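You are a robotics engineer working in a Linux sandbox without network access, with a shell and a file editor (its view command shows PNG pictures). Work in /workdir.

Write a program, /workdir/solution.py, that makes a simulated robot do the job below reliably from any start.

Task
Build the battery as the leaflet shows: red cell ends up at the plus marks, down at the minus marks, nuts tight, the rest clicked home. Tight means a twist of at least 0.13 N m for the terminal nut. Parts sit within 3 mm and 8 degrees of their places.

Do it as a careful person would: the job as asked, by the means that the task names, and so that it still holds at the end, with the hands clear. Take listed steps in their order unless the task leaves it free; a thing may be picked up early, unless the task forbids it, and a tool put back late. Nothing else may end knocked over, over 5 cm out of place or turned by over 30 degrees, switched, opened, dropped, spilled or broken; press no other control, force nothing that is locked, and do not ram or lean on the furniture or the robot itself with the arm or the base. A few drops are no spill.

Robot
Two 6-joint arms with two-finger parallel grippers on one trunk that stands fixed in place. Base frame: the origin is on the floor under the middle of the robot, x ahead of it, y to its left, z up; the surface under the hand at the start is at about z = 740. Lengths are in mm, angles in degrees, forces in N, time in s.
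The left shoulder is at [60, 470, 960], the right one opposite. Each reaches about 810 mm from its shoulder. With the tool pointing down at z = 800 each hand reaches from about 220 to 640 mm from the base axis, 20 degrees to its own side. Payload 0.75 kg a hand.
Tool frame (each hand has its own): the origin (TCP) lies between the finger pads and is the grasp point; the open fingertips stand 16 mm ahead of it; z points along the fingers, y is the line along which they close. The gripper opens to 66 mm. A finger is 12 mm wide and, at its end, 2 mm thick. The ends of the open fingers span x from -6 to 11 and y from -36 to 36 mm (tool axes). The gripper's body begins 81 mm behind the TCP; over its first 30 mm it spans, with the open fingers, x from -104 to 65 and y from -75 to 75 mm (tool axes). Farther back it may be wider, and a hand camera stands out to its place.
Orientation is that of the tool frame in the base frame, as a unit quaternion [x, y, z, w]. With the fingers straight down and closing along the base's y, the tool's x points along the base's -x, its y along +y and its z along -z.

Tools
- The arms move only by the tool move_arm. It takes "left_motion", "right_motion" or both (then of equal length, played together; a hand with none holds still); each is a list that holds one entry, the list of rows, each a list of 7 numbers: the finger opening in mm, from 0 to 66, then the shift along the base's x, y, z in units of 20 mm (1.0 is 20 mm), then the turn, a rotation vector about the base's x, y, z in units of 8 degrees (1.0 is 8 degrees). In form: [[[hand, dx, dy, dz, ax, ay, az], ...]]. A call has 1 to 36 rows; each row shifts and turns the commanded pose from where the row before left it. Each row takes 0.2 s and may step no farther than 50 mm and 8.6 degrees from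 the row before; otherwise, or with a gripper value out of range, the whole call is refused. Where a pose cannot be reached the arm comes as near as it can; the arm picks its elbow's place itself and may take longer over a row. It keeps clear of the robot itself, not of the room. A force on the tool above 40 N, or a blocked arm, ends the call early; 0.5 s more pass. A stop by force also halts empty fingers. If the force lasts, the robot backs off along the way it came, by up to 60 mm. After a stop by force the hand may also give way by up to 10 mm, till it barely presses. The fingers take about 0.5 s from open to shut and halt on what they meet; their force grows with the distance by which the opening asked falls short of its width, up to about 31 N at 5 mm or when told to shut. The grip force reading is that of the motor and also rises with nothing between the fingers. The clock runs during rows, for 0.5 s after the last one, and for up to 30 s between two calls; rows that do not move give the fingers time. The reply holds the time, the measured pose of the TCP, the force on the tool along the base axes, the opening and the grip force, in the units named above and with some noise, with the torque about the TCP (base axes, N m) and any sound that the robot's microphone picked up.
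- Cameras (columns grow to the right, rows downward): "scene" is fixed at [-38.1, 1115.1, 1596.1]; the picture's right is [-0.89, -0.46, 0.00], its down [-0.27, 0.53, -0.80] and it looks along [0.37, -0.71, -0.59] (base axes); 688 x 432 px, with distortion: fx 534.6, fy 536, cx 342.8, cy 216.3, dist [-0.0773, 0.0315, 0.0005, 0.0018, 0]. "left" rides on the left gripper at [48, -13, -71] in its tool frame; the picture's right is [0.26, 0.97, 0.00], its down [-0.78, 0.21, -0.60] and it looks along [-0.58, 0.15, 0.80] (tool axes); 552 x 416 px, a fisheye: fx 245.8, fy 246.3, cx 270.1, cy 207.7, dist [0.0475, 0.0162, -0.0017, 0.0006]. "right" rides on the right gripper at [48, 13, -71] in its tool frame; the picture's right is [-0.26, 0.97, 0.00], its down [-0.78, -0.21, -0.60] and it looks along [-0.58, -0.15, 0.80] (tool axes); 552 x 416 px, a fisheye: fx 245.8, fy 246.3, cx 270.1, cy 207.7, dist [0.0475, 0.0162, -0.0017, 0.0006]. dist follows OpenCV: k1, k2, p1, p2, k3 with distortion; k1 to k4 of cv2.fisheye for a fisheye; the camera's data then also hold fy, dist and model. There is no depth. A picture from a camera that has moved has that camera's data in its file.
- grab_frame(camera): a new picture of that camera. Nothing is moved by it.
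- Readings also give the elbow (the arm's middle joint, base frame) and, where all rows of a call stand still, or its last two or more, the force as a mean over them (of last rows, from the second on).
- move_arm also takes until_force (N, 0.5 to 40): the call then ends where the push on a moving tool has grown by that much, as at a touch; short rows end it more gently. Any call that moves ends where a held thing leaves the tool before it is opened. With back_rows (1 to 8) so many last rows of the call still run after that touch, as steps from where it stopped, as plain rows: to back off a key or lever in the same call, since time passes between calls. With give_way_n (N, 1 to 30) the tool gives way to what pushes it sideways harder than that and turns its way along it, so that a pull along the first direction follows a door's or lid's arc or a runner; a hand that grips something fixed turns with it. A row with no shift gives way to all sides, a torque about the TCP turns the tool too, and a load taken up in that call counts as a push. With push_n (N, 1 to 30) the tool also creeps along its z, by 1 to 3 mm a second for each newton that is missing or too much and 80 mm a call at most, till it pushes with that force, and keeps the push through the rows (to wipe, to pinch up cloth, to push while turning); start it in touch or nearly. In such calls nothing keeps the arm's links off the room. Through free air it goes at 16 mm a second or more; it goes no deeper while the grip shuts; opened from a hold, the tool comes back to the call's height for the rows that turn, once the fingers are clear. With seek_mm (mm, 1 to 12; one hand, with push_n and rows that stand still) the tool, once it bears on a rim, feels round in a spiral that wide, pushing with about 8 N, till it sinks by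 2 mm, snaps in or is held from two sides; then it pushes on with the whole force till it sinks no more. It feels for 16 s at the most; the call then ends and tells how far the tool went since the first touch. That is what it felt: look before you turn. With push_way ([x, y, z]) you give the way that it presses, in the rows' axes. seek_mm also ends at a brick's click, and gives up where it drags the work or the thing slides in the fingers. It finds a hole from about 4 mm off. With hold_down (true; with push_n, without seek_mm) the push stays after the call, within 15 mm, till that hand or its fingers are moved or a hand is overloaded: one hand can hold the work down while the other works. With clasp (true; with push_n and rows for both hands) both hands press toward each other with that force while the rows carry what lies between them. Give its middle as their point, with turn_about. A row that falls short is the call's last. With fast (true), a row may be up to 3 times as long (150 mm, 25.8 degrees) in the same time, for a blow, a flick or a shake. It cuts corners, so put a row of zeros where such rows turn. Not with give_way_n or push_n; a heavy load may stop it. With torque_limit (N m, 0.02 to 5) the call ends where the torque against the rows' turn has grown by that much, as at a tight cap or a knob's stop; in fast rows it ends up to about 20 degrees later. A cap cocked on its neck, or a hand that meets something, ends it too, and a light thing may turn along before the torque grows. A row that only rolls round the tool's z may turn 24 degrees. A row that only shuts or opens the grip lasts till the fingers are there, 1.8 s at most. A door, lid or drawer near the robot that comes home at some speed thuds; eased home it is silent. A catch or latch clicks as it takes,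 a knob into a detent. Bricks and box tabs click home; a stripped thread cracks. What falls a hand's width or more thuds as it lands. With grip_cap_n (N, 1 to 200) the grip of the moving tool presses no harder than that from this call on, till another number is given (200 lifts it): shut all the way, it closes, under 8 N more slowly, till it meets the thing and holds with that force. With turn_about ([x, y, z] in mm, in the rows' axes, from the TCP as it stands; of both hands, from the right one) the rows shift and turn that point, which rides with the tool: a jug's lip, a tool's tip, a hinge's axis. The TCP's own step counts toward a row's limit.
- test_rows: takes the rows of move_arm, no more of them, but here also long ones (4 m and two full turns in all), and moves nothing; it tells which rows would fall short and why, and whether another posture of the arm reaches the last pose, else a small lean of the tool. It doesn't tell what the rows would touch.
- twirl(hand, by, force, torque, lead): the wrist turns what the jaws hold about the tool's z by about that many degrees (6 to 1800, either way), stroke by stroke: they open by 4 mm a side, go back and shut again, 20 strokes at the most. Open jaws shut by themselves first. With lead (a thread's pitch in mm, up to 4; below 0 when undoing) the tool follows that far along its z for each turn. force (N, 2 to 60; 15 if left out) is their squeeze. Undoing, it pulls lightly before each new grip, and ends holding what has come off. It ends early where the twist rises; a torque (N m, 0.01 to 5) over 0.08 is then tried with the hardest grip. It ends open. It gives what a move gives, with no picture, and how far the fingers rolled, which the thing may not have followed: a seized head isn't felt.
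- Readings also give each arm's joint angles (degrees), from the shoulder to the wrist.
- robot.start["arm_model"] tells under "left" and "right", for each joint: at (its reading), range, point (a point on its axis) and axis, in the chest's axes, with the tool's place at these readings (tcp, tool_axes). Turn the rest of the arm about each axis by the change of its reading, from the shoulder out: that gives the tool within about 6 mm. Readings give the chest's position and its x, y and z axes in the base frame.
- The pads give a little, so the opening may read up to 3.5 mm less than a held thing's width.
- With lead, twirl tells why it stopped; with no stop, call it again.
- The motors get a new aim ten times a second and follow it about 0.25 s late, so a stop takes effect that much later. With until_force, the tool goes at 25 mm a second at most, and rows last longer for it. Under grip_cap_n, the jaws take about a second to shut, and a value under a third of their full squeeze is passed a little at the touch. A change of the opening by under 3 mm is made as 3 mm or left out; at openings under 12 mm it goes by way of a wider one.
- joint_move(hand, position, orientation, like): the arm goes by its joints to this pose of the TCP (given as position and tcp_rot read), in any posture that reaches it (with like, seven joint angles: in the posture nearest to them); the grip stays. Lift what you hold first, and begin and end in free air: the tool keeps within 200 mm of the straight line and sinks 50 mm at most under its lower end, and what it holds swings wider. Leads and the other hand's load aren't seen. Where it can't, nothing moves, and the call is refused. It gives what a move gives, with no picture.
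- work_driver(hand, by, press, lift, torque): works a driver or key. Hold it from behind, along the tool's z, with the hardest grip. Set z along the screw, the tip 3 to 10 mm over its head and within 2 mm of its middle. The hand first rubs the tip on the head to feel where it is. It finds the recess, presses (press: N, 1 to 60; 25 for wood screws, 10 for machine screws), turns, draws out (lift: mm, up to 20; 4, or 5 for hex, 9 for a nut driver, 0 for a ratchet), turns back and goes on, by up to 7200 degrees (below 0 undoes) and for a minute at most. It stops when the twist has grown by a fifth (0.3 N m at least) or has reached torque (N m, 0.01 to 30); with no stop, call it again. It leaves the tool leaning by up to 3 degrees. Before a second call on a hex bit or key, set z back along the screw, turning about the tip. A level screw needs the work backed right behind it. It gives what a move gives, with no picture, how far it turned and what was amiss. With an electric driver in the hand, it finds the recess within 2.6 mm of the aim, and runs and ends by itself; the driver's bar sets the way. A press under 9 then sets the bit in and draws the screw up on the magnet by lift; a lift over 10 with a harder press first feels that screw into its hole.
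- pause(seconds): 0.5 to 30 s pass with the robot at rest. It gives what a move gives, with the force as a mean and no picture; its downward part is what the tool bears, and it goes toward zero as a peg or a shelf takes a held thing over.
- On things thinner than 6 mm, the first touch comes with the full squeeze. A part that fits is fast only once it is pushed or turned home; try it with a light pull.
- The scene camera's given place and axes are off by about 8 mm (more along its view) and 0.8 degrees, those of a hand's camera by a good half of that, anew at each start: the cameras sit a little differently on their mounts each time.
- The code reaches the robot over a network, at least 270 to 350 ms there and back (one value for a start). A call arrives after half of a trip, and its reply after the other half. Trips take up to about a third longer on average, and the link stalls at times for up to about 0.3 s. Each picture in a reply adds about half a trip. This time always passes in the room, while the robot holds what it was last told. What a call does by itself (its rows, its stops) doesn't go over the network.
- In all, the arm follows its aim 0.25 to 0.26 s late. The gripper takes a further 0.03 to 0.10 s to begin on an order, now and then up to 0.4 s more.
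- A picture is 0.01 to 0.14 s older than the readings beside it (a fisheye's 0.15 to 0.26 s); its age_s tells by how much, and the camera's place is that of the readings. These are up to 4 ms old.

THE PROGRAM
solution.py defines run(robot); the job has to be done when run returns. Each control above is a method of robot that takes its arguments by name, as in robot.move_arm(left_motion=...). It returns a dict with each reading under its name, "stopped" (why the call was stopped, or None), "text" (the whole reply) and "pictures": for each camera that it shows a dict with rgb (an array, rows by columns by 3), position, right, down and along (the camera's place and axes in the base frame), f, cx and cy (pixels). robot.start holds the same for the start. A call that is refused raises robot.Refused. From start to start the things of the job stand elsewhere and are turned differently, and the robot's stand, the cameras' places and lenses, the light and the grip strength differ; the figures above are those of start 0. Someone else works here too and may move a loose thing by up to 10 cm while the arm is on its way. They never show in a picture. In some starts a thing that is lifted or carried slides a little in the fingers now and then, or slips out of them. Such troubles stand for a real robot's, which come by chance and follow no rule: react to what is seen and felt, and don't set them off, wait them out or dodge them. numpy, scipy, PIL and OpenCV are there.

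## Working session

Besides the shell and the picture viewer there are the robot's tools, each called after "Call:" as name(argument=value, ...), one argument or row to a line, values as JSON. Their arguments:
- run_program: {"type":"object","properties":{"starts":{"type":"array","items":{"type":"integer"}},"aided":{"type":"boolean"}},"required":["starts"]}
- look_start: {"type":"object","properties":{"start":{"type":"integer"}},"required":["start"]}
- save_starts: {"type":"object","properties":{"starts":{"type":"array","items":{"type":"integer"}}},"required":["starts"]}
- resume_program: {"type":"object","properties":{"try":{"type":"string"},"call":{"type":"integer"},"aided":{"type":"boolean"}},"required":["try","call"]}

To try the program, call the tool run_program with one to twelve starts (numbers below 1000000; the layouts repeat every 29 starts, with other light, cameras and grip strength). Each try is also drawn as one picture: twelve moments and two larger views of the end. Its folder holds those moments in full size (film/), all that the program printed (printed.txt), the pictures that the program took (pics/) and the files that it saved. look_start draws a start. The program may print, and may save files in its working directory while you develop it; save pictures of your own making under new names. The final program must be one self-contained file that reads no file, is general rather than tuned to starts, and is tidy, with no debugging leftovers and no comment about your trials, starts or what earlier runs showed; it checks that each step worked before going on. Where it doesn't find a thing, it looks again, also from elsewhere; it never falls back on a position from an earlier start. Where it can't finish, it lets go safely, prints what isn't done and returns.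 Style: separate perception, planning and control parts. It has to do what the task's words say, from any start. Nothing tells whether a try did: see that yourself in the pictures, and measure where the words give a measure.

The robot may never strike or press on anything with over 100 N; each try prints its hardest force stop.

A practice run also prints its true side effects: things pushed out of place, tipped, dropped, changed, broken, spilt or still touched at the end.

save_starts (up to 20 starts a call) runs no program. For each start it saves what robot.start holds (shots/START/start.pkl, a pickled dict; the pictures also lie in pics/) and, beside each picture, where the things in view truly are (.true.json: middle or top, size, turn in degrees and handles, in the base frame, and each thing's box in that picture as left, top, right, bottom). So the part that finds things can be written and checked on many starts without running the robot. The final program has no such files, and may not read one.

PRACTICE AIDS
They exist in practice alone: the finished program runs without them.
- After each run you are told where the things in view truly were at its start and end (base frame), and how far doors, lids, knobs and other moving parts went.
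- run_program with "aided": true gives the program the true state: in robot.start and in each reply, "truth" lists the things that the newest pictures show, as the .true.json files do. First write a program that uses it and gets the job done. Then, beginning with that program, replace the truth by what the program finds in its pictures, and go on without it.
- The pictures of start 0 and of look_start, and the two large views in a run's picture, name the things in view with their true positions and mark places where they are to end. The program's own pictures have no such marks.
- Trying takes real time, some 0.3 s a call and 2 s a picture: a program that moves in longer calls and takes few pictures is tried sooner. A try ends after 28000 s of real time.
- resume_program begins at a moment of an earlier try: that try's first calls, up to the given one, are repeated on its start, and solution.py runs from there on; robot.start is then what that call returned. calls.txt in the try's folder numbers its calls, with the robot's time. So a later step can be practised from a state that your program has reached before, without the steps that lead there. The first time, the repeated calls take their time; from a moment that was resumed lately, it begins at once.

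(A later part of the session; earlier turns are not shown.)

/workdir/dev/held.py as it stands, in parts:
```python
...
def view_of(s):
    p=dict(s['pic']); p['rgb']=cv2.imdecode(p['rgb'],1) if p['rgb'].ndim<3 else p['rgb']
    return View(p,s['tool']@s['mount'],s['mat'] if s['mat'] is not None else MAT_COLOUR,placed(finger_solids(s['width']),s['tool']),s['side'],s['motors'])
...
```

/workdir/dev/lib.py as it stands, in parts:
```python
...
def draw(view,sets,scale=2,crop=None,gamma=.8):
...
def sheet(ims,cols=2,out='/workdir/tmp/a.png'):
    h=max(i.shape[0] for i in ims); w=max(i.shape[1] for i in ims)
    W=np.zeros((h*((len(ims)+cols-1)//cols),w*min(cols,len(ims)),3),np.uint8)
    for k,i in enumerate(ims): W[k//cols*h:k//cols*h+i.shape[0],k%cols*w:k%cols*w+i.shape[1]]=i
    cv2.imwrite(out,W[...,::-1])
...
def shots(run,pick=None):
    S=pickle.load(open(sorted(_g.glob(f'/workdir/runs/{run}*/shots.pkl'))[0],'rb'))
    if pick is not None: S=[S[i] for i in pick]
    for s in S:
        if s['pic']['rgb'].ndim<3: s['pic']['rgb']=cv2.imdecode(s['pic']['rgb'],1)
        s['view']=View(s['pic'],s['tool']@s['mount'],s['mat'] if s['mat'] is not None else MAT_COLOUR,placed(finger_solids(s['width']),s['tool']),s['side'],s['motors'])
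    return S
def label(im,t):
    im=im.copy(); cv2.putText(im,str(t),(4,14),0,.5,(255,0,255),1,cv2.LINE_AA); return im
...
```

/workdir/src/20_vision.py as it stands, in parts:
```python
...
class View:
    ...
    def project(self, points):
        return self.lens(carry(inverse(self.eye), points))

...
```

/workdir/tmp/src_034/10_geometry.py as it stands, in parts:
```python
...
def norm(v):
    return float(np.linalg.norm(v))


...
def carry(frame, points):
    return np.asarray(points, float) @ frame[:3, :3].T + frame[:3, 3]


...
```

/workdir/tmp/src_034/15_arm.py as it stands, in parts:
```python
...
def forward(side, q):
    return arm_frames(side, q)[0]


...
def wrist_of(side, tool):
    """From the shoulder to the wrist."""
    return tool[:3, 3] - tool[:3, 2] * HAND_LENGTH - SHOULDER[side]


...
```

```bash
cd /workdir && cat > dev/ins.sh <<'EOF'
#!/bin/bash
# compact insertion log: ins.sh FILE FROM-PATTERN [lines]
awk "/$2/{p=1} p" $1 | grep "place \|lower\|push\|heard\|!!\|held\|seated\|==" | head -${3:-120} | sed -E 's/ +#([0-9]+) held [a-z]+ s[0-9]+ sup ([0-9.]+) .*tilt ([0-9]+\/[0-9]+).*/H\1 t\3/; s/ +#([0-9]+) held [a-z]+ s[0-9]+ sup ([0-9.]+) .*/H\1/; s/ +#[0-9]+ place / /; s/ +#[0-9]+ lower [-0-9.]+ (\[[^]]*\]) F \[[^ ]* [^ ]* ([^]]*)\]/L\1\2/; s/ +#[0-9]+ //' | tr '\n' ' ' | cut -c1-${4:-3500}; echo
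EOF
chmod +x dev/ins.sh; for s in 5 3 4 10; do echo "--- $s"; dev/ins.sh runs/036_start$s/log.txt "checkpoint .* fuse" $([ $s = 5 ] && echo 150 || echo 36); done
```

```text
--- 5
== checkpoint 952 fuse t=1882 real 2020 H964 t1/1 H966 t0/1 H968 t2/2  [-2.0 1.4 29.2] H972 t1/1  [0.3 -0.8 19.2] H974 t1/0  [0.0 0.5 23.2] L[-0.4 1.2 15.8]1.2 L[-0.4 1.7 15.7]11.2 L[-0.5 1.9 15.6]12.4 H978 t0/0  [-0.7 1.3 16.0] H980 t0/1  [0.2 1.7 23.9] H983 t0/0  [-0.4 -0.9 22.3] H987 t0/1  [-0.1 1.3 23.3] L[-0.4 0.9 16.4]4.4 L[-0.5 1.5 16.4]12.0 L[-0.4 1.4 16.3]9.0 L[-0.4 1.5 16.3]13.7 H993 t0/0  [-0.8 1.2 16.3] H995 t0/1  [-1.6 1.8 23.2] H997 t1/1  [1.5 -0.4 22.5] L[2.3 -0.3 16.3]2.8 L[1.9 0.3 16.2]12.9 L[1.6 0.4 16.2]11.1 L[1.5 0.5 16.2]10.8 H1002 t1/1  [1.5 0.1 16.5] H1004 t1/1  [-0.1 1.0 25.2] H1008 t2/1  [0.0 -2.3 18.8] H1012 t2/2  [0.3 -1.8 19.6] L[-1.3 0.4 16.8]6.3 L[-2.0 1.4 16.5]14.1 H1018 t2/1  [-2.2 1.1 16.7] H1020 t2/2  [0.1 -0.8 21.1] H1024 t2/2  [0.4 0.1 20.4] H1026 t1/1  [0.6 1.6 21.0] L[-1.1 2.6 16.5]0.3 L[-1.3 3.2 16.5]8.9 H1029 t2/2  [-1.6 2.8 16.8] H1031 t3/2  [-0.2 0.5 26.1] H1034 t2/2  [0.3 -1.4 22.6] L[-0.9 -0.4 18.2]0.9 L[-1.2 -0.4 15.9]6.9 L[-1.2 -0.4 15.8]8.4 L[-1.0 -0.4 15.8]10.7 H1039 t2/2  [-1.2 -0.5 15.5] H1041 t2/2  [-1.5 1.0 26.8] H1045 t2/2  [-0.2 0.1 21.7] L[1.0 0.2 16.3]6.2 L[0.7 0.3 16.2]14.5 L[0.5 0.3 16.2]11.1 L[0.4 0.3 16.1]14.8 H1050 t2/2  [0.4 -0.1 16.2] !!Trouble the board does not go into its seat | complete:215 fit:230 insert:122 H1053 t3/2 H1055 t0/1 H1057 t1/1  [0.9 -1.1 29.9] H1061 t0/0  [-1.8 0.4 21.5] H1065 t0/1  [0.2 0.4 19.9] L[-1.0 -1.1 13.0]2.0 L[-0.7 -1.6 5.8]1.8 L[-0.7 -1.0 -1.3]3.8 push 9 [-0.6 -1.0 -1.5] [-1.1 -0.7 11.2] push 15 [-0.6 -1.0 -1.7] [0.5 0.8 16.9] move_arm 2053.8 ['heard: snap'] push 20 [-0.4 -1.0 -2.4] [0.7 2.4 22.6] seated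 board s263 sup 0.97 67 [335.9 -74.3 785.4] err [3.9 -0.3 -1.6] tilt 1/0 yaw -0.0 [-0.1 -0.1 -2.7 1.2 -0.4 0.1] seated board s264 sup 0.99 71 [336.2 -74.8 786.4] err [4.2 -0.8 -0.6] tilt 1/0 yaw 0.3 [-0.0 0.1 -1.7 -0.6 -0.2 1.4] == checkpoint 1077 board t=2066 real 2233 H1089 H1091 H1106 H1108 H1110  [-1.2 0.3 20.3] H1114  [1.2 0.3 15.6] H1118  [-1.2 1.3 16.1] L[-0.3 0.6 6.9]2.5 L[-0.8 0.7 -0.4]4.0 move_arm 2157.3 ['heard: snap'] push 9 [-0.8 0.6 -1.4] [0.8 1.2 11.7] seated cap s278 sup 1.00 56 [345.0 -94.6 791.5]  [0.2 0.1 0.5 -0.0 0.2 0.2] == checkpoint 1128 cap t=2163 real 2312 

--- 3
== checkpoint 1000 fuse t=2021 real 2224 H1013 t1/1 H1015 t1/1 H1017 t2/2  [-2.2 -3.0 28.1] H1021 t2/2  [0.1 -1.7 19.8] H1025 t2/3  [0.2 -0.3 20.7] L[-0.1 1.0 14.5]6.3 L[0.0 1.2 14.2]15.2 L[0.0 1.3 14.1]11.2 L[0.0 1.1 13.8]16.0 push 9 [0.1 0.8 13.6] [-2.6 -4.7 13.7] push 15 [0.5 -3.5 0.8] [2.0 1.9 5.5] push 20 [0.4 -3.8 -0.2] [3.7 4.3 10.2] push 25 [0.8 -3.9 -1.5] [0.7 0.1 16.6] push 30 [0.8 -3.9 -1.8] [1.8 2.1 20.6] seated board s247 sup 0.99 69 [361.6 -55.8 786.7] err [-0.4 -5.8 -1.3] tilt 1/0 yaw -1.1 [0.1 0.1 -0.2 -1.2 0.6 0.6] move_arm 2098.6 ['heard: snap'] == checkpoint 1050 board t=2104 real 2314 !!Trouble no cap was found | complete:215 fit:227 bring:196 fetch:190 !!Trouble no cap was found | complete:215 fit:227 bring:196 fetch:190 !!Trouble no cap was found | complete:215 fit:227 bring:196 fetch:190 !!Trouble no cap was found | complete:215 fit:227 bring:196 fetch:190 !!Trouble no cap was found | complete:215 fit:227 bring:196 fetch:190 !!Trouble no cap was found | complete:215 fit:227 bring:196 fetch:190 !!Trouble no cap was found | complete:215 fit:227 bring:196 fetch:190 !! giving up a step failed again and again 

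--- 4
== checkpoint 934 fuse t=2059 real 2140 H945 t0/1 H948 t0/1 H950 t2/3  [-0.8 -1.2 30.6] H954 t1/2  [1.4 -2.0 20.6] H958 t1/2  [-0.1 -0.5 21.9] L[-0.2 0.6 15.7]1.8 L[0.3 1.1 15.0]9.0 L[0.4 1.2 14.8]4.5 L[0.7 1.3 14.8]11.4 H963 t1/1  [-0.0 0.6 14.6] H965 t1/1  [1.7 -0.2 21.9] H967 t1/2  [0.8 0.6 22.5] H969 t1/2  [0.1 0.4 24.5] L[0.1 -1.9 16.2]1.8 L[-0.1 -0.2 15.3]9.4 L[-0.2 0.2 15.1]8.1 L[-0.4 1.0 14.5]11.4 H974 t1/2  [-0.2 -0.1 14.6] H976 t1/1  [1.2 -3.4 19.7] H980 t1/1  [1.2 1.9 22.7] H982 t1/0  [1.3 -1.2 22.4] L[1.4 0.1 16.1]2.2 L[0.8 0.7 10.6]2.6 L[1.0 0.8 4.2]2.4 

--- 10
== checkpoint 1097 fuse t=2315 real 2365 H1108 t1/1 H1110 t1/1 H1112 t2/2  [-0.2 0.7 28.5] H1116 t2/2  [-0.2 1.7 25.2] H1118 t2/2  [0.3 -0.0 21.5] L[-0.4 4.2 19.1]1.5 H1120 t3/3  [-0.3 3.3 18.9] H1122 t2/2  [-0.7 3.3 26.7] H1125 t1/2  [0.4 0.2 22.1] L[0.8 -0.2 13.2]1.8 L[-0.1 -0.2 5.3]1.4 L[0.8 -0.1 -0.7]6.4 push 9 [0.8 0.2 -0.8] [-0.4 -0.5 11.6] move_arm 2369.2 ['heard: snap'] push 15 [0.3 0.0 -1.9] [0.6 1.7 16.3] seated board s292 sup 0.97 60 [360.4 -45.5 785.4] err [0.4 -3.5 -1.6] tilt 1/0 yaw -0.9 [0.1 0.1 -2.7 -1.2 0.7 0.2] seated board s293 sup 0.86 63 [360.1 -45.3 786.6] err [0.1 -3.3 -0.4] tilt 2/0 yaw -1.1 [-0.1 -0.1 -2.2 0.9 -0.7 -0.4] seated board s294 sup 0.85 61 [359.4 -46.6 787.1] err [-0.6 -4.6 0.1] tilt 1/0 yaw -0.2 [-0.2 0.0 -1.3 -1.1 -0.1 0.2] == checkpoint 1138 board t=2386 real 2433 H1151 H1153 H1155  [-0.9 -0.5 22.7] H1157  [-0.3 0.1 16.0] L[-0.3 -1.0 7.5]2.0 L[-0.7 -0.2 0.6]2.4 move_arm 2433.1 ['heard: snap'] push 9 [-0.6 0.1 -2.0] [1.0 1.6 10.2] 
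```

```bash
cd /workdir/dev && python - <<'EOF'
from tr import *
for run,a,b in (('036_start3',959,964),('036_start3',969,974),('036_start1',841,847),('036_start8',917,920)):
    print(run)
    for m in pickle.load(open(f'/workdir/runs/{run}/moves.pkl','rb')):
        if a<=m['n']<=b:
            s=m['side']; B=forward(s,m['path'][-1]); C=forward(s,m['after']); print('  ',m['n'],m['free'],B[:3,3],C[:3,3]-B[:3,3],'F',m['F'],'span %.0f'%norm(wrist_of(s,B)),B[:3,2],B[:3,0])
EOF
grep -B12 "#846 Trouble" /workdir/runs/036_start1/log.txt | cut -c1-170; awk '/checkpoint .* cell/{p++} p>=8' /workdir/runs/036_start10/log.txt | head -22 | cut -c1-220
```

```text
036_start3
   959 True [ 475.66 -438.55  776.61] [ 4.54 -0.05  2.19] F [-0.6 -1.2  2.2] span 541 [-0.61 -0.08 -0.79] [-0.78 -0.11  0.62]
   961 True [ 474.68 -439.03  766.41] [ 0.62 -0.97 -1.41] F [-1.9 -1.3  1.5] span 541 [-0.61 -0.08 -0.79] [-0.78 -0.11  0.62]
   962 False [ 474.6  -439.02  748.4 ] [ 2.8  -0.68  6.6 ] F [-7.8 -2.8  9.6] span 542 [-0.61 -0.08 -0.79] [-0.78 -0.11  0.62]
   963 False [ 474.59 -439.02  746.39] [ 2.91 -0.28  8.21] F [-3.9 -2.4 13.6] span 542 [-0.61 -0.08 -0.79] [-0.78 -0.11  0.62]
   964 True [ 477.99 -439.5   864.17] [ 1.61  1.6  -0.67] F [ 6.8 -0.1 -3.1] span 545 [-0.61 -0.08 -0.79] [-0.78 -0.12  0.61]
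036_start3
   969 True [ 475.95 -437.8   776.11] [ 2.35 -0.2   2.89] F [-4.3 -0.8  2.3] span 541 [-0.61 -0.08 -0.79] [-0.78 -0.11  0.62]
   971 True [ 474.61 -439.37  766.18] [-0.11 -0.43 -1.88] F [-4.  -0.7  0.8] span 540 [-0.61 -0.08 -0.79] [-0.78 -0.11  0.62]
   972 False [ 474.52 -439.36  748.17] [0.08 0.06 1.53] F [-9.9 -2.   5.6] span 542 [-0.61 -0.08 -0.79] [-0.78 -0.11  0.62]
   974 True [ 475.12 -438.11  865.73] [ 0.38 -0.29 -0.63] F [ 4.7 -0.1 -2.7] span 544 [-0.62 -0.08 -0.78] [-0.77 -0.13  0.62]
036_start1
   842 True [ 624.99 -130.13  793.8 ] [-2.09 -1.17 -1.3 ] F [-4.1 -1.8  2.3] span 544 [ 0.37  0.52 -0.77] [0.43 0.64 0.64]
   844 True [ 625.51 -129.51  782.92] [ 0.29 -0.59  0.38] F [-6.3 -3.2  2.5] span 545 [ 0.38  0.52 -0.77] [0.43 0.64 0.64]
   845 False [ 625.48 -129.57  764.95] [ 2.02  4.07 12.25] F [-9.6 -4.  13.4] span 546 [ 0.38  0.52 -0.77] [0.43 0.64 0.64]
   846 False [ 625.47 -129.57  762.95] [ 2.73  5.07 15.65] F [-2.1 -0.3 16.3] span 547 [ 0.38  0.52 -0.77] [0.43 0.64 0.64]
   847 True [ 628.45 -124.18  867.56] [-0.05  0.38 -4.56] F [ 4.8  2.1 -3.3] span 550 [ 0.39  0.53 -0.75] [0.42 0.63 0.66]
036_start8
   918 False [ 489.42 -461.02  751.5 ] [ 1.18 -1.08  5.3 ] F [-12.   -0.5  14.1] span 421 [ 0.05  0.02 -1.  ] [-0.44 -0.9  -0.04]
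   919 False [ 489.4 -461.   749.5] [ 1.3 -1.1  7.1] F [-12.4  -1.2  18.2] span 421 [ 0.05  0.02 -1.  ] [-0.44 -0.9  -0.04]
   920 True [ 491.9  -462.8   869.65] [ 1.7   0.1  -0.15] F [ 3.1 -0.4 -3.3] span 436 [ 0.05  0.02 -1.  ] [-0.44 -0.9  -0.04]
  #825 regrip housing s210 sup 0.83 305 [301.7 -26.3 785.9] err [3.7 0.7 -0.1] tilt 0/0 yaw 0.1 [-0.2 -0.2 0.0 0.0 -0.1 -0.1]
  #831 twist -133.4 18.4 20.0 [-1.6 -3.5 10.5] 92.7
  #832 twist -127.8 18.4 29.0 [-0.5 -2.5 10.9] 92.6
  #833 twist -122.2 18.6 32.0 [1.4 0.9 12.2] 92.4
  #837 housing right 0.85 299 [-0.3 0.6 0.5 0.3 -0.3 0.0] H [302.2 -26.1 -68.9] off [-0.2 0.2 -0.7 0.0 0.4 1.6]
  #837 seated nut s211 sup 0.84 37 [299.2 -19.0 832.6] err [3.2 0.0 0.6] tilt 0/0 [0.1 0.1 0.2 -0.2 0.4 -0.0]
== checkpoint 837 nut t=1801 real 1952
  #839 look cover s212 sup 1.00 106 [659.5 -87.8 756.9] err [4.5 -0.8 1.9] tilt 1/0 yaw 0.0 
  #841 again cover s213 sup 1.00 112 [658.3 -88.6 756.2] err [3.3 -1.6 1.2] tilt 0/0 yaw 0.2 
  #841 pick 9.2 right 66.0 [0.4 0.5 -0.8]
  #843 hover cover s214 sup 0.98 97 [659.0 -88.0 757.3] err [4.0 -1.0 2.3] tilt 1/0 yaw 0.1 
Once more: something is in the way at the cover.
!! #846 Trouble something is in the way at the cover | complete:215 fit:227 bring:196 fetch:186 pick:165 take:183
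== checkpoint 510 minus cell t=1006 real 856
  #513 look spacer s151 sup 0.88 152 [620.2 17.3 747.7] err [1.2 -6.7 1.7] tilt 1/0 yaw -0.7 
  #515 again spacer s152 sup 0.95 134 [619.4 17.7 747.4] err [0.4 -6.3 1.4] tilt 0/0 yaw -0.6 
  #515 pick inf None None 
  #515 pull 2.7 left [-0.4 0.9 0.4 633.1 0.6 0.5 -0.6 63.1 -0.7 0.0 -0.7 761.8 0.0 0.0 0.0 1.0] [-94.6 32.5 0.0]
  #521 pressed False [2.5 -2.1 4.0] [1.0 -1.1 8.4]
** #522 moved cell spacer [545.  58. 747.] 95.0 0
  #522 pulled [-86.7 36.3 4.4] [6.9 -4.4 -0.1]
  #526 look spacer s153 sup 0.89 150 [544.5 53.9 749.4] err [1.5 -5.1 3.4] tilt 1/0 yaw -0.6 
  #528 again spacer s154 sup 0.93 150 [543.4 53.8 748.0] err [0.4 -5.2 2.0] tilt 0/0 yaw -0.5 
  #528 pick 5.3 left 66.0 [0.0 -0.3 -0.9]
  #530 hover spacer s155 sup 0.93 124 [544.3 53.8 749.4] err [1.3 -5.2 3.4] tilt 0/0 yaw -0.8 
  #533 grip 54.1 55 [2.3 -0.3 1.2 0.2 0.1 0.1]
** #534 moved cell spacer [542.  60. 858.] 96.0 1
  #535 held spacer s156 sup 0.90 101 [543.7 54.6 861.1] err [1.7 -5.4 2.1] tilt 1/1 yaw -1.1 [0.0 -0.0 -0.3 0.2 -0.2 -0.2]
** #536 moved cell spacer [346.  79. 861.] 141.0 0
  #537 held spacer s157 sup 0.86 96 [346.8 76.5 862.5] err [0.8 -2.5 1.5] tilt 0/0 yaw -0.5 [0.1 -0.0 -0.1 0.1 -0.1 0.1]
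  #537 housing left 0.89 235 [1.6 0.5 -1.2 0.3 -0.1 0.2] H [315.4 -9.7 -39.6] off [0.4 -0.4 0.3 -2.8 -1.2 -0.3]
  #539 held spacer s158 sup 0.88 98 [287.5 12.3 853.1] err [-0.5 -2.7 2.1] tilt 1/1 yaw -0.7 [0.1 -0.0 0.1 0.0 -0.1 -0.1]
  #539 aim housing s158 sup 0.61 14 [316.5 -9.7 784.9] err [0.5 -3.7 -1.1] tilt 0/0 yaw -0.5 [0.1 0.6 -0.0 -0.1 -0.0 -0.1]
  #539 place [-1.3 -0.5 43.7]
  #543 held spacer s159 sup 0.91 102 [289.0 12.0 840.1] err [-0.0 -2.0 2.1] tilt 0/1 yaw -0.2 [0.0 0.0 0.0 0.3 0.0 -0.0]
```

```bash
cd /workdir/dev && python - <<'EOF'
from held import *
ims=[]
for run,I in (('036_start1',(238,239,240,241,243,244,245,246)),):
    S=pickle.load(open(f'/workdir/runs/{run}/shots.pkl','rb'))
    for i in I:
        s=S[i]; v=view_of(s); f=[f for f in s['fits'] if f[1]=='board'][0]
        c=v.project(carry(f[2],BOARD.middle)); r=85 if f[0]=='held' else 55; c=np.maximum(c,r)
        ims.append(label(draw(v,[],165/r,(c[0]-r,c[1]-r,c[0]+r,c[1]+r)),'%s %d %s'%(run[9:],i,f[0])))
sheet(ims,4)
EOF
echo ok
```

```text
ok
```

```bash
cd /workdir; wc -l src/*.py dev/*.py; cat src/00_head.py src/10_geometry.py src/15_arm.py
```

```text
    15 src/00_head.py
   156 src/10_geometry.py
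    93 src/15_arm.py
   394 src/20_vision.py
    71 src/25_hand.py
   182 src/30_parts.py
    55 src/40_calibration.py
   101 src/45_survey.py
   117 src/48_scene.py
   279 src/50_planning.py
    91 src/55_layout.py
   205 src/60_arm_control.py
   307 src/70_skills.py
   137 src/75_fitting.py
   100 src/77_screwing.py
   276 src/80_job.py
    18 dev/cam.py
    24 dev/e_fric.py
    13 dev/ed.py
    90 dev/ex.py
    32 dev/fm.py
    12 dev/fm2.py
    16 dev/fm3.py
    16 dev/fm4.py
    45 dev/held.py
    50 dev/lib.py
    35 dev/measure.py
    12 dev/mont.py
    14 dev/pl.py
    15 dev/sup.py
    11 dev/t1.py
   116 dev/tr.py
    52 dev/x.py
  3150 total
"""Builds the long-range battery of the leaflet with two arms, guided by the hand cameras."""

import collections
import contextlib
import copy
import functools
import itertools
import math
import re

import cv2
import numpy as np
from scipy.spatial import ConvexHull
from scipy.spatial.transform import Rotation

# ======================================================================================
# GEOMETRY: poses are 4 x 4 matrices, lengths are in mm, angles in degrees
# ======================================================================================

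TABLE = 740.0
EX, EY, EZ = np.eye(3)
DOWN = np.diag([-1.0, 1.0, -1.0])
SIDES = ("left", "right")


def norm(v):
    return float(np.linalg.norm(v))


def unit(v):
    v = np.asarray(v, float)
    return v / np.maximum(np.linalg.norm(v, axis=-1, keepdims=True), 1e-12)


def wrap(angle, period=360.0):
    return (angle + period / 2) % period - period / 2


def heading(v):
    return math.degrees(math.atan2(v[1], v[0]))


def bearing(angle):
    return np.array([math.cos(math.radians(angle)), math.sin(math.radians(angle)), 0.0])


def angle_between(a, b):
    return math.degrees(math.acos(np.clip(unit(a) @ unit(b), -1, 1)))


def turn(vector):
    """Rotation matrix of a rotation vector."""
    return cv2.Rodrigues(np.radians(np.asarray(vector, float)))[0]


def turn_vector(rot):
    return Rotation.from_matrix(rot).as_rotvec(degrees=True)


def turn_onto(a, b):
    """The smallest rotation that takes direction a to direction b."""
    axis = np.cross(unit(a), unit(b))
    return turn(unit(axis if norm(axis) > 1e-9 else np.cross(a, [0.3, 0.5, 0.8])) * angle_between(a, b))


def pose(at=(0, 0, 0), rot=None):
    frame = np.eye(4)
    frame[:3, 3] = at
    if rot is not None:
        frame[:3, :3] = rot
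    return frame


def flat_pose(at, yaw):
    return pose(at, turn(EZ * yaw))


def inverse(frame):
    return pose(-frame[:3, :3].T @ frame[:3, 3], frame[:3, :3].T)


def carry(frame, points):
    return np.asarray(points, float) @ frame[:3, :3].T + frame[:3, 3]


def shifted(frame, by):
    return pose(frame[:3, 3] + by, frame[:3, :3])


def turned_about(frame, rot, point):
    return pose(point + rot @ (frame[:3, 3] - point), rot @ frame[:3, :3])


def gap(a, b):
    """Shift and turn, in the outer frame, that take pose a to pose b."""
    return b[:3, 3] - a[:3, 3], turn_vector(b[:3, :3] @ a[:3, :3].T)


def offset_of(frame, reference):
    """Three shifts and three turns of a pose, in the frame of another."""
    offset = inverse(reference) @ frame
    return np.r_[offset[:3, 3], turn_vector(offset[:3, :3])]


def blend(a, b, share):
    shift, spin = gap(a, b)
    return pose(a[:3, 3] + shift * share, turn(spin * share) @ a[:3, :3])


def nudge(step):
    """Small pose from three shifts and three turns."""
    return pose(step[:3], turn(step[3:]))


class Solid:
    """A convex body: the points p with normals @ p <= offsets."""

    def __init__(self, normals, offsets, corners):
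        self.normals, self.offsets, self.corners = normals, offsets, corners
        self.middle = corners.mean(0)
        self.radius = np.linalg.norm(corners - self.middle, axis=1).max()

    @classmethod
    def hull(cls, corners):
        corners = np.asarray(corners, float)
        planes = np.unique(np.round(ConvexHull(corners).equations, 5), axis=0)
        return cls(planes[:, :3], -planes[:, 3], corners)

    @classmethod
    def box(cls, xs, ys, zs):
        return cls.hull(list(itertools.product(xs, ys, zs)))

    @classmethod
    def rod(cls, x, y, radius, zs):
        return cls.hull([bearing(a) * radius + [x, y, z] for a in range(0, 360, 30) for z in zs])

    def moved(self, frame):
        normals = self.normals @ frame[:3, :3].T
        return Solid(normals, self.offsets + normals @ frame[:3, 3], carry(frame, self.corners))

    def distance(self, points):
        """Lower bound of the distance of each point; negative inside."""
        return (points @ self.normals.T - self.offsets).max(-1)

    def hides(self, eye, points, margin):
        """Which points have this body, grown by margin, between them and the eye."""
        room = self.offsets + margin - self.normals @ eye
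        rate = (points - eye) @ self.normals.T
        rate = np.where(np.abs(rate) < 1e-9, 1e-9, rate)
        hit = room / rate
        enter = np.where(rate < 0, hit, 0.0).max(1)
        leave = np.where(rate > 0, hit, 1.0).min(1)
        return enter < np.minimum(leave, 1.0)


def placed(solids, frame):
    return [solid.moved(frame) for solid in solids]


def distance_to(solids, points):
    return np.min([solid.distance(points) for solid in solids] + [np.full(len(points), 1e3)], 0)


def spread_about(frame, point, shifts, turns):
    """Covariance of a pose in its own frame, from deviations along the outer axes and about a point."""
    swing = np.eye(6)
    swing[:3, 3:] = np.radians(np.cross(np.eye(3), frame[:3, 3] - point)).T
    swing = np.kron(np.eye(2), frame[:3, :3].T) @ swing
    return swing @ np.diag(np.r_[shifts, turns]**2.0) @ swing.T


# ======================================================================================
# GEOMETRY: the arm. Joints: waist, shoulder, elbow, forearm roll, wrist pitch, wrist roll
# ======================================================================================

SIGN = {"left": 1, "right": -1}
SHOULDER = {side: np.array([60.0, 470.0 * SIGN[side], 960.0]) for side in SIDES}
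UPPER_ARM, FOREARM, HAND_LENGTH, ELBOW_OFFSET = 305.9, 300.0, 199.7, 11.24
LONGEST_SPAN = 601.0
JOINT_LOW = np.array([-175.0, -104.0, 2.0, -175.0, -105.0, -175.0])
JOINT_HIGH = np.array([175.0, 70.0, 178.0, 175.0, 126.0, 175.0])


def arm_frames(side, q):
    """Pose of the tool, and a point on and the direction of each joint's axis."""
    rot = turn(EZ * q[0])
    elbow = SHOULDER[side] + rot @ turn(EY * (q[1] + ELBOW_OFFSET)) @ EZ * UPPER_ARM
    hinge = rot @ EY
    rot = rot @ turn(EY * (q[1] + q[2]))
    wrist, forearm = elbow + rot @ EZ * FOREARM, rot @ EZ
    rot = rot @ turn(EZ * q[3])
    pitch = rot @ EY
    rot = rot @ turn(EY * q[4]) @ turn(EZ * q[5])
    points = np.array([SHOULDER[side], SHOULDER[side], elbow, wrist, wrist, wrist])
    return pose(wrist + rot @ EZ * HAND_LENGTH, rot), points, np.array([EZ, hinge, hinge, forearm, pitch, rot @ EZ])


def forward(side, q):
    return arm_frames(side, q)[0]


def jacobian(side, q):
    """Shift of the TCP and turn of the tool for one degree of each joint."""
    tool, points, axes = arm_frames(side, q)
    return np.vstack([np.radians(np.cross(axes, tool[:3, 3] - points)).T, axes.T])


def wrist_of(side, tool):
    """From the shoulder to the wrist."""
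    return tool[:3, 3] - tool[:3, 2] * HAND_LENGTH - SHOULDER[side]


def within_reach(side, tool):
    """The pose itself, or drawn level toward the shoulder until the arm can take it."""
    wrist = wrist_of(side, tool)
    excess = norm(wrist[:2]) - math.sqrt(LONGEST_SPAN**2 - wrist[2]**2)
    return shifted(tool, -max(excess, 0) * bearing(heading(wrist)))


def joints_for(side, tool, near=None):
    """Joint angles for a tool pose, with the elbow up and, if given, nearest to other angles."""
    wrist = wrist_of(side, tool)
    span = np.clip(norm(wrist), 50, UPPER_ARM + FOREARM - 1e-3)
    upper = math.degrees(math.atan2(math.hypot(wrist[0], wrist[1]), wrist[2])
                         - math.acos((UPPER_ARM**2 + span**2 - FOREARM**2) / (2 * UPPER_ARM * span)))
    bend = math.degrees(math.acos((span**2 - UPPER_ARM**2 - FOREARM**2) / (2 * UPPER_ARM * FOREARM)))
    rest = (turn(EZ * heading(wrist)) @ turn(EY * (upper + bend))).T @ tool[:3, :3]
    q = np.array([heading(wrist), upper - ELBOW_OFFSET, bend + ELBOW_OFFSET, heading(rest[:2, 2]),
                  math.degrees(math.acos(np.clip(rest[2, 2], -1, 1))), heading([-rest[2, 0], rest[2, 1]])])
    if near is not None:
        flipped = q * [1, 1, 1, 1, -1, 1] + [0, 0, 0, 180, 0, 180]
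        q = min((near + wrap(option - near) for option in (q, flipped)), key=lambda option: norm(option - near))
    return q


def within_limits(q, margin):
    return bool(((q > JOINT_LOW + margin) & (q < JOINT_HIGH - margin)).all())


def eased(count):
    """Shares of a way for about so many rows, the last of them ever shorter."""
    steps = np.cumsum([1.0] * (count - 1) + ([0.6, 0.3, 0.1] if count > 1 else [1.0]))
    return steps / steps[-1]


def straight_path(side, q, target, step=30.0):
    """Joint angles along the straight way of the tool to a pose."""
    start, path = forward(side, q), []
    shift, spin = gap(start, target)
    count = max(1, math.ceil(norm(shift) / step), math.ceil(norm(spin) / 7.0))
    for share in eased(count):
        q = joints_for(side, within_reach(side, blend(start, target, share)), q)
        path.append(q)
    return path


def joint_path(side, q, goal, step=40.0):
    """Joint angles along the straight way in joint space, close enough for one row each."""
    fine = [forward(side, q + (goal - q) * share) for share in np.linspace(0, 1, 9)]
    gaps = [gap(a, b) for a, b in zip(fine, fine[1:])]
    count = math.ceil(8 * max(max(norm(shift) / step, norm(spin) / 7.5) for shift, spin in gaps) + 1e-6)
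    return [q + (goal - q) * share for share in eased(count)]
```

```bash
cd /workdir; cat src/30_parts.py src/25_hand.py
```

```text
# ======================================================================================
# PERCEPTION 3: the parts' shapes. A part's frame lies in the middle of its underside as
# it is fitted; the housing's x points to the socket
# ======================================================================================

DECK = 44.0
ROWS = (-74.75, -49.0, -20.3, 5.4)
HOLES = [(x, y) for x in ROWS for y in (-12.85, 12.85)]
STUDS = (-61.85, -7.45)
STUD_TOP = 92.0
BLOCK_MIDDLE = sum(STUDS) / 2
FUSE_SLOT, BOARD_SLOT, SOCKET, SOCKET_TOP = 37.65, 58.45, 79.55, 55.2

HOUSING_SOLIDS = [Solid.box((-91, 91), (-27.5, 27.5), (0, DECK - 1)),
                  Solid.box((SOCKET - 4.4, SOCKET + 4.4), (-10, 10), (DECK, SOCKET_TOP)),
                  *(Solid.rod(x, 0, 4.5, (DECK, 63)) for x in STUDS),
                  *(Solid.rod(x, 0, 2.6, (63, STUD_TOP)) for x in STUDS)]
SPACER_LIPS = [Solid.box((end * 51.5, end * 53.5), (-25, 25), (7, 13)) for end in (-1, 1)]
DISC_SOLIDS = [Solid.rod(0, 0, 22.5, (0, 2)), Solid.rod(0, 0, 7.6, (2, 11))]
NUT_SOLIDS = [Solid.rod(0, 0, 9.5, (4, 14)), Solid.rod(0, 0, 6, (0, 4))]
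FUSE_SOLIDS = [Solid.box((-4.5, 4.5), (-14.5, 14.5), (0, 21.3)), Solid.box((-0.5, 0.5), (-12.5, 12.5), (-12.6, 0))]


def housing_shape(eye):
    edges = frame_edges((-91, 91), (-27.5, 27.5), DECK, "any", 5)
    for x, y in HOLES:
        edges += ring_edges(np.array([x, y, DECK - 0.8]), 10.97, "hole", 20)
    edges += frame_edges((FUSE_SLOT - 1.6, FUSE_SLOT + 1.6), (-12.95, 12.95), DECK - 0.8, "hole", 2.5)
    edges += frame_edges((BOARD_SLOT - 4.3, BOARD_SLOT + 4.3), (-16.4, 16.4), DECK - 0.8, "hole", 2.5)
    edges += box_edges(eye, (SOCKET - 4.4, SOCKET + 4.4), (-9.95, 9.95), (DECK, SOCKET_TOP), "amber", "bright")
    for x, y in itertools.product((-91, 91), (-27.5, 27.5)):
        edges += line_edges([x, y, 4], [x, y, DECK], [np.sign(x), np.sign(y), 0], "any", 5)
    return edges.unhidden(eye, HOUSING_SOLIDS)


def cell_shape(eye):
    steep = unit(eye - 35 * EZ)[2]
    red = "warm" if steep < -0.6 else "red"
    edges = rod_sides(eye, 0, 0, 10.5, (8, 56), "teal?" if abs(steep) > 0.7 else "teal", 3)
    edges += rod_sides(eye, 0, 0, 10.5, (59, 69.5), red) + rod_rim(eye, 69.4 * EZ, 10.5, 1, red, 20)
    edges += rod_rim(eye, 0.4 * EZ, 10.5, -1, "teal?" if steep < -0.3 else "teal", 18)
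    band = ring_edges(58.3 * EZ, 10.5, red, 20)
    edges += Edges(band.points, band.along, -EZ, red)[(unit(eye - band.points) * band.across).sum(1) > 0.12]
    if unit(eye - 70 * EZ)[2] > 0.3:
        edges += ring_edges(70.2 * EZ, 4.1, "red", 12, inward=True)
    if unit(eye)[2] < -0.3:
        edges += ring_edges(0 * EZ, 9.0, "pale", 20)
    return edges


def spacer_shape(eye):
    edges = box_edges(eye, (-56, 56), (-27.5, 27.5), (0, 7), "yellow", spacing=4)
    for x, y in HOLES:
        edges += bore_edges(eye, x - BLOCK_MIDDLE, y, 11.1, (0, 7), "yellow", 14)
    return edges.unhidden(eye, SPACER_LIPS, 0.6)


def disc_shape(eye):
    edges = rod_edges(eye, 22.5, (0, 2), "orange", 36) + rod_edges(eye, 7.6, (2, 11), "dark?", 20)
    return edges.unhidden(eye, DISC_SOLIDS)


def nut_shape(eye):
    edges = rod_edges(eye, 9.5, (4, 14), "yellow?", 24, "bright?")
    for z, up in ((14, 1), (0, -1)):
        if unit(eye - z * EZ)[2] * up > 0.3:
            edges += ring_edges(z * EZ, 2.55, "hole", 10)
    return edges


def cover_shape(eye):
    return box_edges(eye, (-56, 56), (-27.5, 27.5), (0, 30), "blue", spacing=3)


def fuse_shape(eye):
    edges = box_edges(eye, (-4.5, 4.5), (-14.4, 14.4), (0, 21.3), "orange", spacing=1.5)
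    for ys in ((-12.5, -4.5), (4.5, 12.5)):
        blade = box_edges(eye, (-0.5, 0.5), ys, (-12.6, 0), "steel?", spacing=1.5)
        edges += blade[blade.points[:, 2] < -1.5]
    return edges.unhidden(eye, FUSE_SOLIDS[:1])


def board_shape(eye):
    edges = box_edges(eye, (-3.9, 3.9), (-16, 16), (0, 42), "green")
    if unit(eye - 42 * EZ)[2] > 0.3:
        low = edges[(edges.points[:, 2] > 20) & (edges.points[:, 2] <= 36)]
        edges = edges[edges.points[:, 2] > 36] + Edges(low.points, low.along, low.across)
        for y in (-10.7, -3.6, 3.6, 10.7):
            edges += frame_edges((-1.9, 1.9), (y - 1.9, y + 1.9), 42.2, "bright", 1.2)
    return edges


def cap_shape(eye):
    return box_edges(eye, (-7.3, 7.3), (-12.8, 12.8), (0, 15.9), "red", spacing=1.5)


Mark = collections.namedtuple("Mark", "colour least most height")
Pinch = collections.namedtuple("Pinch", "point axis width leans cost")
STEEP, ANY_LEAN = range(-60, 61, 10), range(-180, 180, 15)
UPRIGHT, UPSIDE_DOWN, ON_FACE, ON_EDGE = np.eye(3), turn(EX * 180), turn(EY * 90), turn(EX * 90)


class Kind:
    """A kind of part.

    marks are its blobs as seen from afar (areas in mm2). rests are the ways in which it may be
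    found, the usual one first, each with the cost of putting it down that way. A pinch is a place
    where the fingers can take it, the axis along which they close and the angles by which the hand
    may lean about that axis.
    """

    def __init__(self, name, shape, solids, marks, rests, pinches, is_round=False, tilts=False):
        self.name, self.shape, self.solids, self.marks = name, shape, solids, marks
        self.pinches, self.is_round, self.tilts = pinches, is_round, tilts
        self.corners = np.vstack([solid.corners for solid in solids])
        self.middle = (self.corners.min(0) + self.corners.max(0)) / 2
        self.radius = np.linalg.norm(self.corners - self.middle, axis=1).max()
        self.is_long = self.radius > 50
        self.twins = [flat_pose((0, 0, 0), yaw) for yaw in range(0, 360, 15 if is_round else 180)]
        self.rests = [(pose([*(-rot @ self.middle)[:2], -(self.corners @ rot[2]).min()], rot), cost)
                      for rot, cost in rests]

    def bottom(self, frame):
        return carry(frame, self.corners)[:, 2].min()


def pinches_along(xs, z, leans):
    return [Pinch((x, 0, z), EY, 55, leans, abs(x) * 0.04) for x in xs]


HOUSING = Kind("housing", housing_shape, HOUSING_SOLIDS, [Mark("slate", 3000, 22000, 30)], [(UPRIGHT, 0)],
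               pinches_along((-70, -45, -20, 0, 20, 45, 70), 24, STEEP))
HOUSING.twins = HOUSING.twins[:1]
CELL = Kind("cell", cell_shape, [Solid.rod(0, 0, 10.5, (0, 70))],
            [Mark("red", 200, 700, 70), Mark("teal", 600, 1700, 12)], [(UPRIGHT, 0), (UPSIDE_DOWN, 0), (ON_FACE, 20)],
            [Pinch((0, 0, 61), EY, 21, range(-90, 91, 15), 0), Pinch((0, 0, 9), EY, 21, range(90, 271, 15), 0)],
            is_round=True)
SPACER = Kind("spacer", spacer_shape, [Solid.box((-56, 56), (-27.5, 27.5), (0, 7)), *SPACER_LIPS],
              [Mark("yellow", 1500, 7000, 12)], [(UPRIGHT, 0)], pinches_along((-40, -20, 0, 20, 40), 5, STEEP), tilts=True)
DISC = Kind("disc", disc_shape, DISC_SOLIDS, [Mark("orange", 750, 2000, 4)], [(UPRIGHT, 0)],
            [Pinch((0, 0, 8), EY, 15, STEEP, 0)], is_round=True, tilts=True)
NUT = Kind("nut", nut_shape, NUT_SOLIDS, [Mark("yellow", 170, 560, 12)], [(UPRIGHT, 0), (UPSIDE_DOWN, 6), (ON_FACE, 6)],
           [Pinch((0, 0, 9), EY, 19, ANY_LEAN, 0)], is_round=True)
COVER = Kind("cover", cover_shape, [Solid.box((-56, 56), (-27.5, 27.5), (0, 30))], [Mark("blue", 3500, 11000, 24)],
             [(UPRIGHT, 0)], pinches_along((-40, -20, 0, 20, 40), 16, STEEP))
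FUSE = Kind("fuse", fuse_shape, FUSE_SOLIDS, [Mark("orange", 330, 900, 6)], [(ON_FACE, 0), (UPRIGHT, math.inf)],
            [Pinch((0, 0, 13), EY, 29, [*range(-135, 136, 15), -50, -40, 40, 50], 0)])
BOARD = Kind("board", board_shape, [Solid.box((-3.9, 3.9), (-16, 16), (0, 42))], [Mark("green", 120, 1400, 32)],
             [(UPRIGHT, 20), (ON_FACE, 0)], [Pinch((0, 0, 35), EX, 7.8, STEEP, 0), Pinch((0, 0, 33), EY, 32, ANY_LEAN, 1)])
CAP = Kind("cap", cap_shape, [Solid.box((-7.5, 7.5), (-13, 13), (0, 16))], [Mark("red", 200, 800, 11)], [(UPRIGHT, 0)],
           [Pinch((0, 0, 10), EY, 26, STEEP, 0), Pinch((0, 0, 10), EX, 15, STEEP, 0.5)])
LOOSE_KINDS = (CELL, SPACER, DISC, NUT, COVER, FUSE, BOARD, CAP)


class Seat:
    """A part's place in the housing.

    The part first meets the rest when it is travel above that place, and it is safely in below caught.
    It is let go release above it, by a hand that leans most_lean at the most. Some parts have to be
    pushed until they click.
    """

    def __init__(self, name, kind, at, travel, caught, rot=UPRIGHT, release=0, most_lean=46, clicks=False):
        self.name, self.kind, self.pose = name, kind, pose(at, rot)
        self.travel, self.caught, self.release = travel, caught, release
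        self.most_lean, self.clicks = most_lean, clicks


FUSE_SEAT = Seat("fuse", FUSE, (FUSE_SLOT, 0, DECK), 12.6, 8.5, most_lean=56, clicks=True)
SEATS = [
    *(Seat("plus cell", CELL, (x, y, 4), DECK - 4, 25, release=14) for x, y in HOLES if x in ROWS[0::2]),
    *(Seat("minus cell", CELL, (x, y, 74), DECK - 4, 25, UPSIDE_DOWN, 14) for x, y in HOLES if x in ROWS[1::2]),
    Seat("spacer", SPACER, (BLOCK_MIDDLE, 0, 64), STUD_TOP - 64, 16),
    *(Seat("disc", DISC, (x, 0, 74), STUD_TOP - 74, 11) for x in STUDS),
    *(Seat("nut", NUT, (x, 0, 85), STUD_TOP - 85, 3, most_lean=4) for x in STUDS),
    Seat("cover", COVER, (BLOCK_MIDDLE, 0, 72), 27, 6, clicks=True),
    FUSE_SEAT,
    Seat("board", BOARD, (BOARD_SLOT, 0, 26), DECK - 26, 14, clicks=True),
    Seat("cap", CAP, (SOCKET, 0, DECK), SOCKET_TOP - DECK, 7, clicks=True),
]


# ======================================================================================
# PERCEPTION 2: the gripper and where its camera sits
# ======================================================================================

OPEN = 66.0
TIP = np.array([3.7, 0.0, 16.0])

# Corners of one finger in the tool frame: x, distance outward from the gripping face, z
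FINGER_BLADE = [(-1.2, 0, 16), (8.6, 0, 16), (-1.2, 2.3, 16), (8.6, 2.3, 16), (17, 4, -25), (17, 20, -25),
                (-16, 20, -25), (-26, 6.5, -52), (-26, 28, -52)]
FINGER_ROOT = [(17, 4, -25), (17, 20, -25), (27, 5, -42), (27, 27, -42), (27, 7, -55), (27, 28, -55),
               (-26, 6.5, -52), (-26, 28, -52), (-20, 8, -81), (20, 8, -81), (-20, 34, -81), (20, 34, -81)]
# The finger rail, the two cameras and the wrist, as spans in x, y and z
HAND_BOXES = [((-25, 25), (-75, 75), (-111, -81)), ((-104, -25), (-22, 22), (-125, -81)),
              ((20, 65), (-30, 30), (-95, -62)), ((-35, 35), (-40, 40), (-215, -111))]
HAND_BODY = [Solid.box(*spans) for spans in HAND_BOXES]


def nominal_mount(side):
    """The camera's pose in the tool frame, as the robot reports it."""
    s = SIGN[side]
    u, _, v = np.linalg.svd([[0.256 * s, -0.7757, -0.5769], [0.9667, 0.2055 * s, 0.1528 * s], [0, -0.5968, 0.8024]])
    return pose([48.0, -12.8 * s, -70.9], u @ v)


@functools.cache
def one_finger(sign):
    return [Solid.hull([(x, sign * out, z) for x, out, z in part]) for part in (FINGER_BLADE, FINGER_ROOT)]


def finger_solids(width):
    return [solid for sign in (-1, 1) for solid in placed(one_finger(sign), pose(sign * width / 2 * EY))]


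@functools.cache
def hand_points(width):
    """Points all over the fingers and on the front and sides of the hand's body."""
    points = []
    for sign, back in itertools.product((-1, 1), (0, 5, 11, 19, 29, 41, 55, 68)):
        xs = (-1.2 - 0.365 * back, 8.6 + 0.2 * back + 0.4 * max(back - 41, 0) * (back < 60) + 5 * (back > 60))
        inner, outer = 0.1 * back, min(2.3 + 0.43 * back, 28)
        points += [(x, sign * (width / 2 + out), 16 - back) for out in (inner, outer)
                   for x in np.linspace(*xs, 3 + back // 25)]
    for xs, ys, zs in HAND_BOXES:
        front = itertools.product(*(np.linspace(*span, 2 + int(span[1] - span[0]) // 20) for span in (xs, ys)))
        points += [(x, y, zs[1]) for x, y in front] + list(itertools.product(xs, ys, (zs[0], sum(zs) / 2)))
    return np.array(points, float)


def finger_shape(width):
    edges = Edges()
    for s in (-1, 1):
        y = s * width / 2
        edges += line_edges([-1.15, y, 16], [-23.4, y + s * 6.2, -45], [-1, -0.5 * s, 0], "dark", 3)
        edges += line_edges([0, y, 16], [7.5, y, 16], [0, -0.5 * s, 1], "dark", 1)
        edges += line_edges([8.62, y + s * 2.25, 16], [16.82, y + s * 19.96, -25], [1, 0.3 * s, 0.3], "dark", 2.3)
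    return lambda eye: edges


def find_mount(side, shots):
    """The camera's true pose in the tool frame, from (view, opening) pairs of the empty hand; None on failure."""
    sights = [(view, finger_shape(width)) for view, width in shots]
    for view, _ in sights:
        view.eye, view.blinds = nominal_mount(side), []
    shifts = grid(1.5, 12 * EX, 10 * EY, 15 * EZ)
    fits = [fit_pose(sights, scan(view, shape, [pose()], shifts)[1], [6, 6, 6, 0.4, 0.4, 0.4], pose(), (10, 6, 3, 2))
            for view, shape in sights]
    best = max(fits, key=lambda fit: fit.support)
    return inverse(best.pose) @ nominal_mount(side) if best.good(0.6) else None
```

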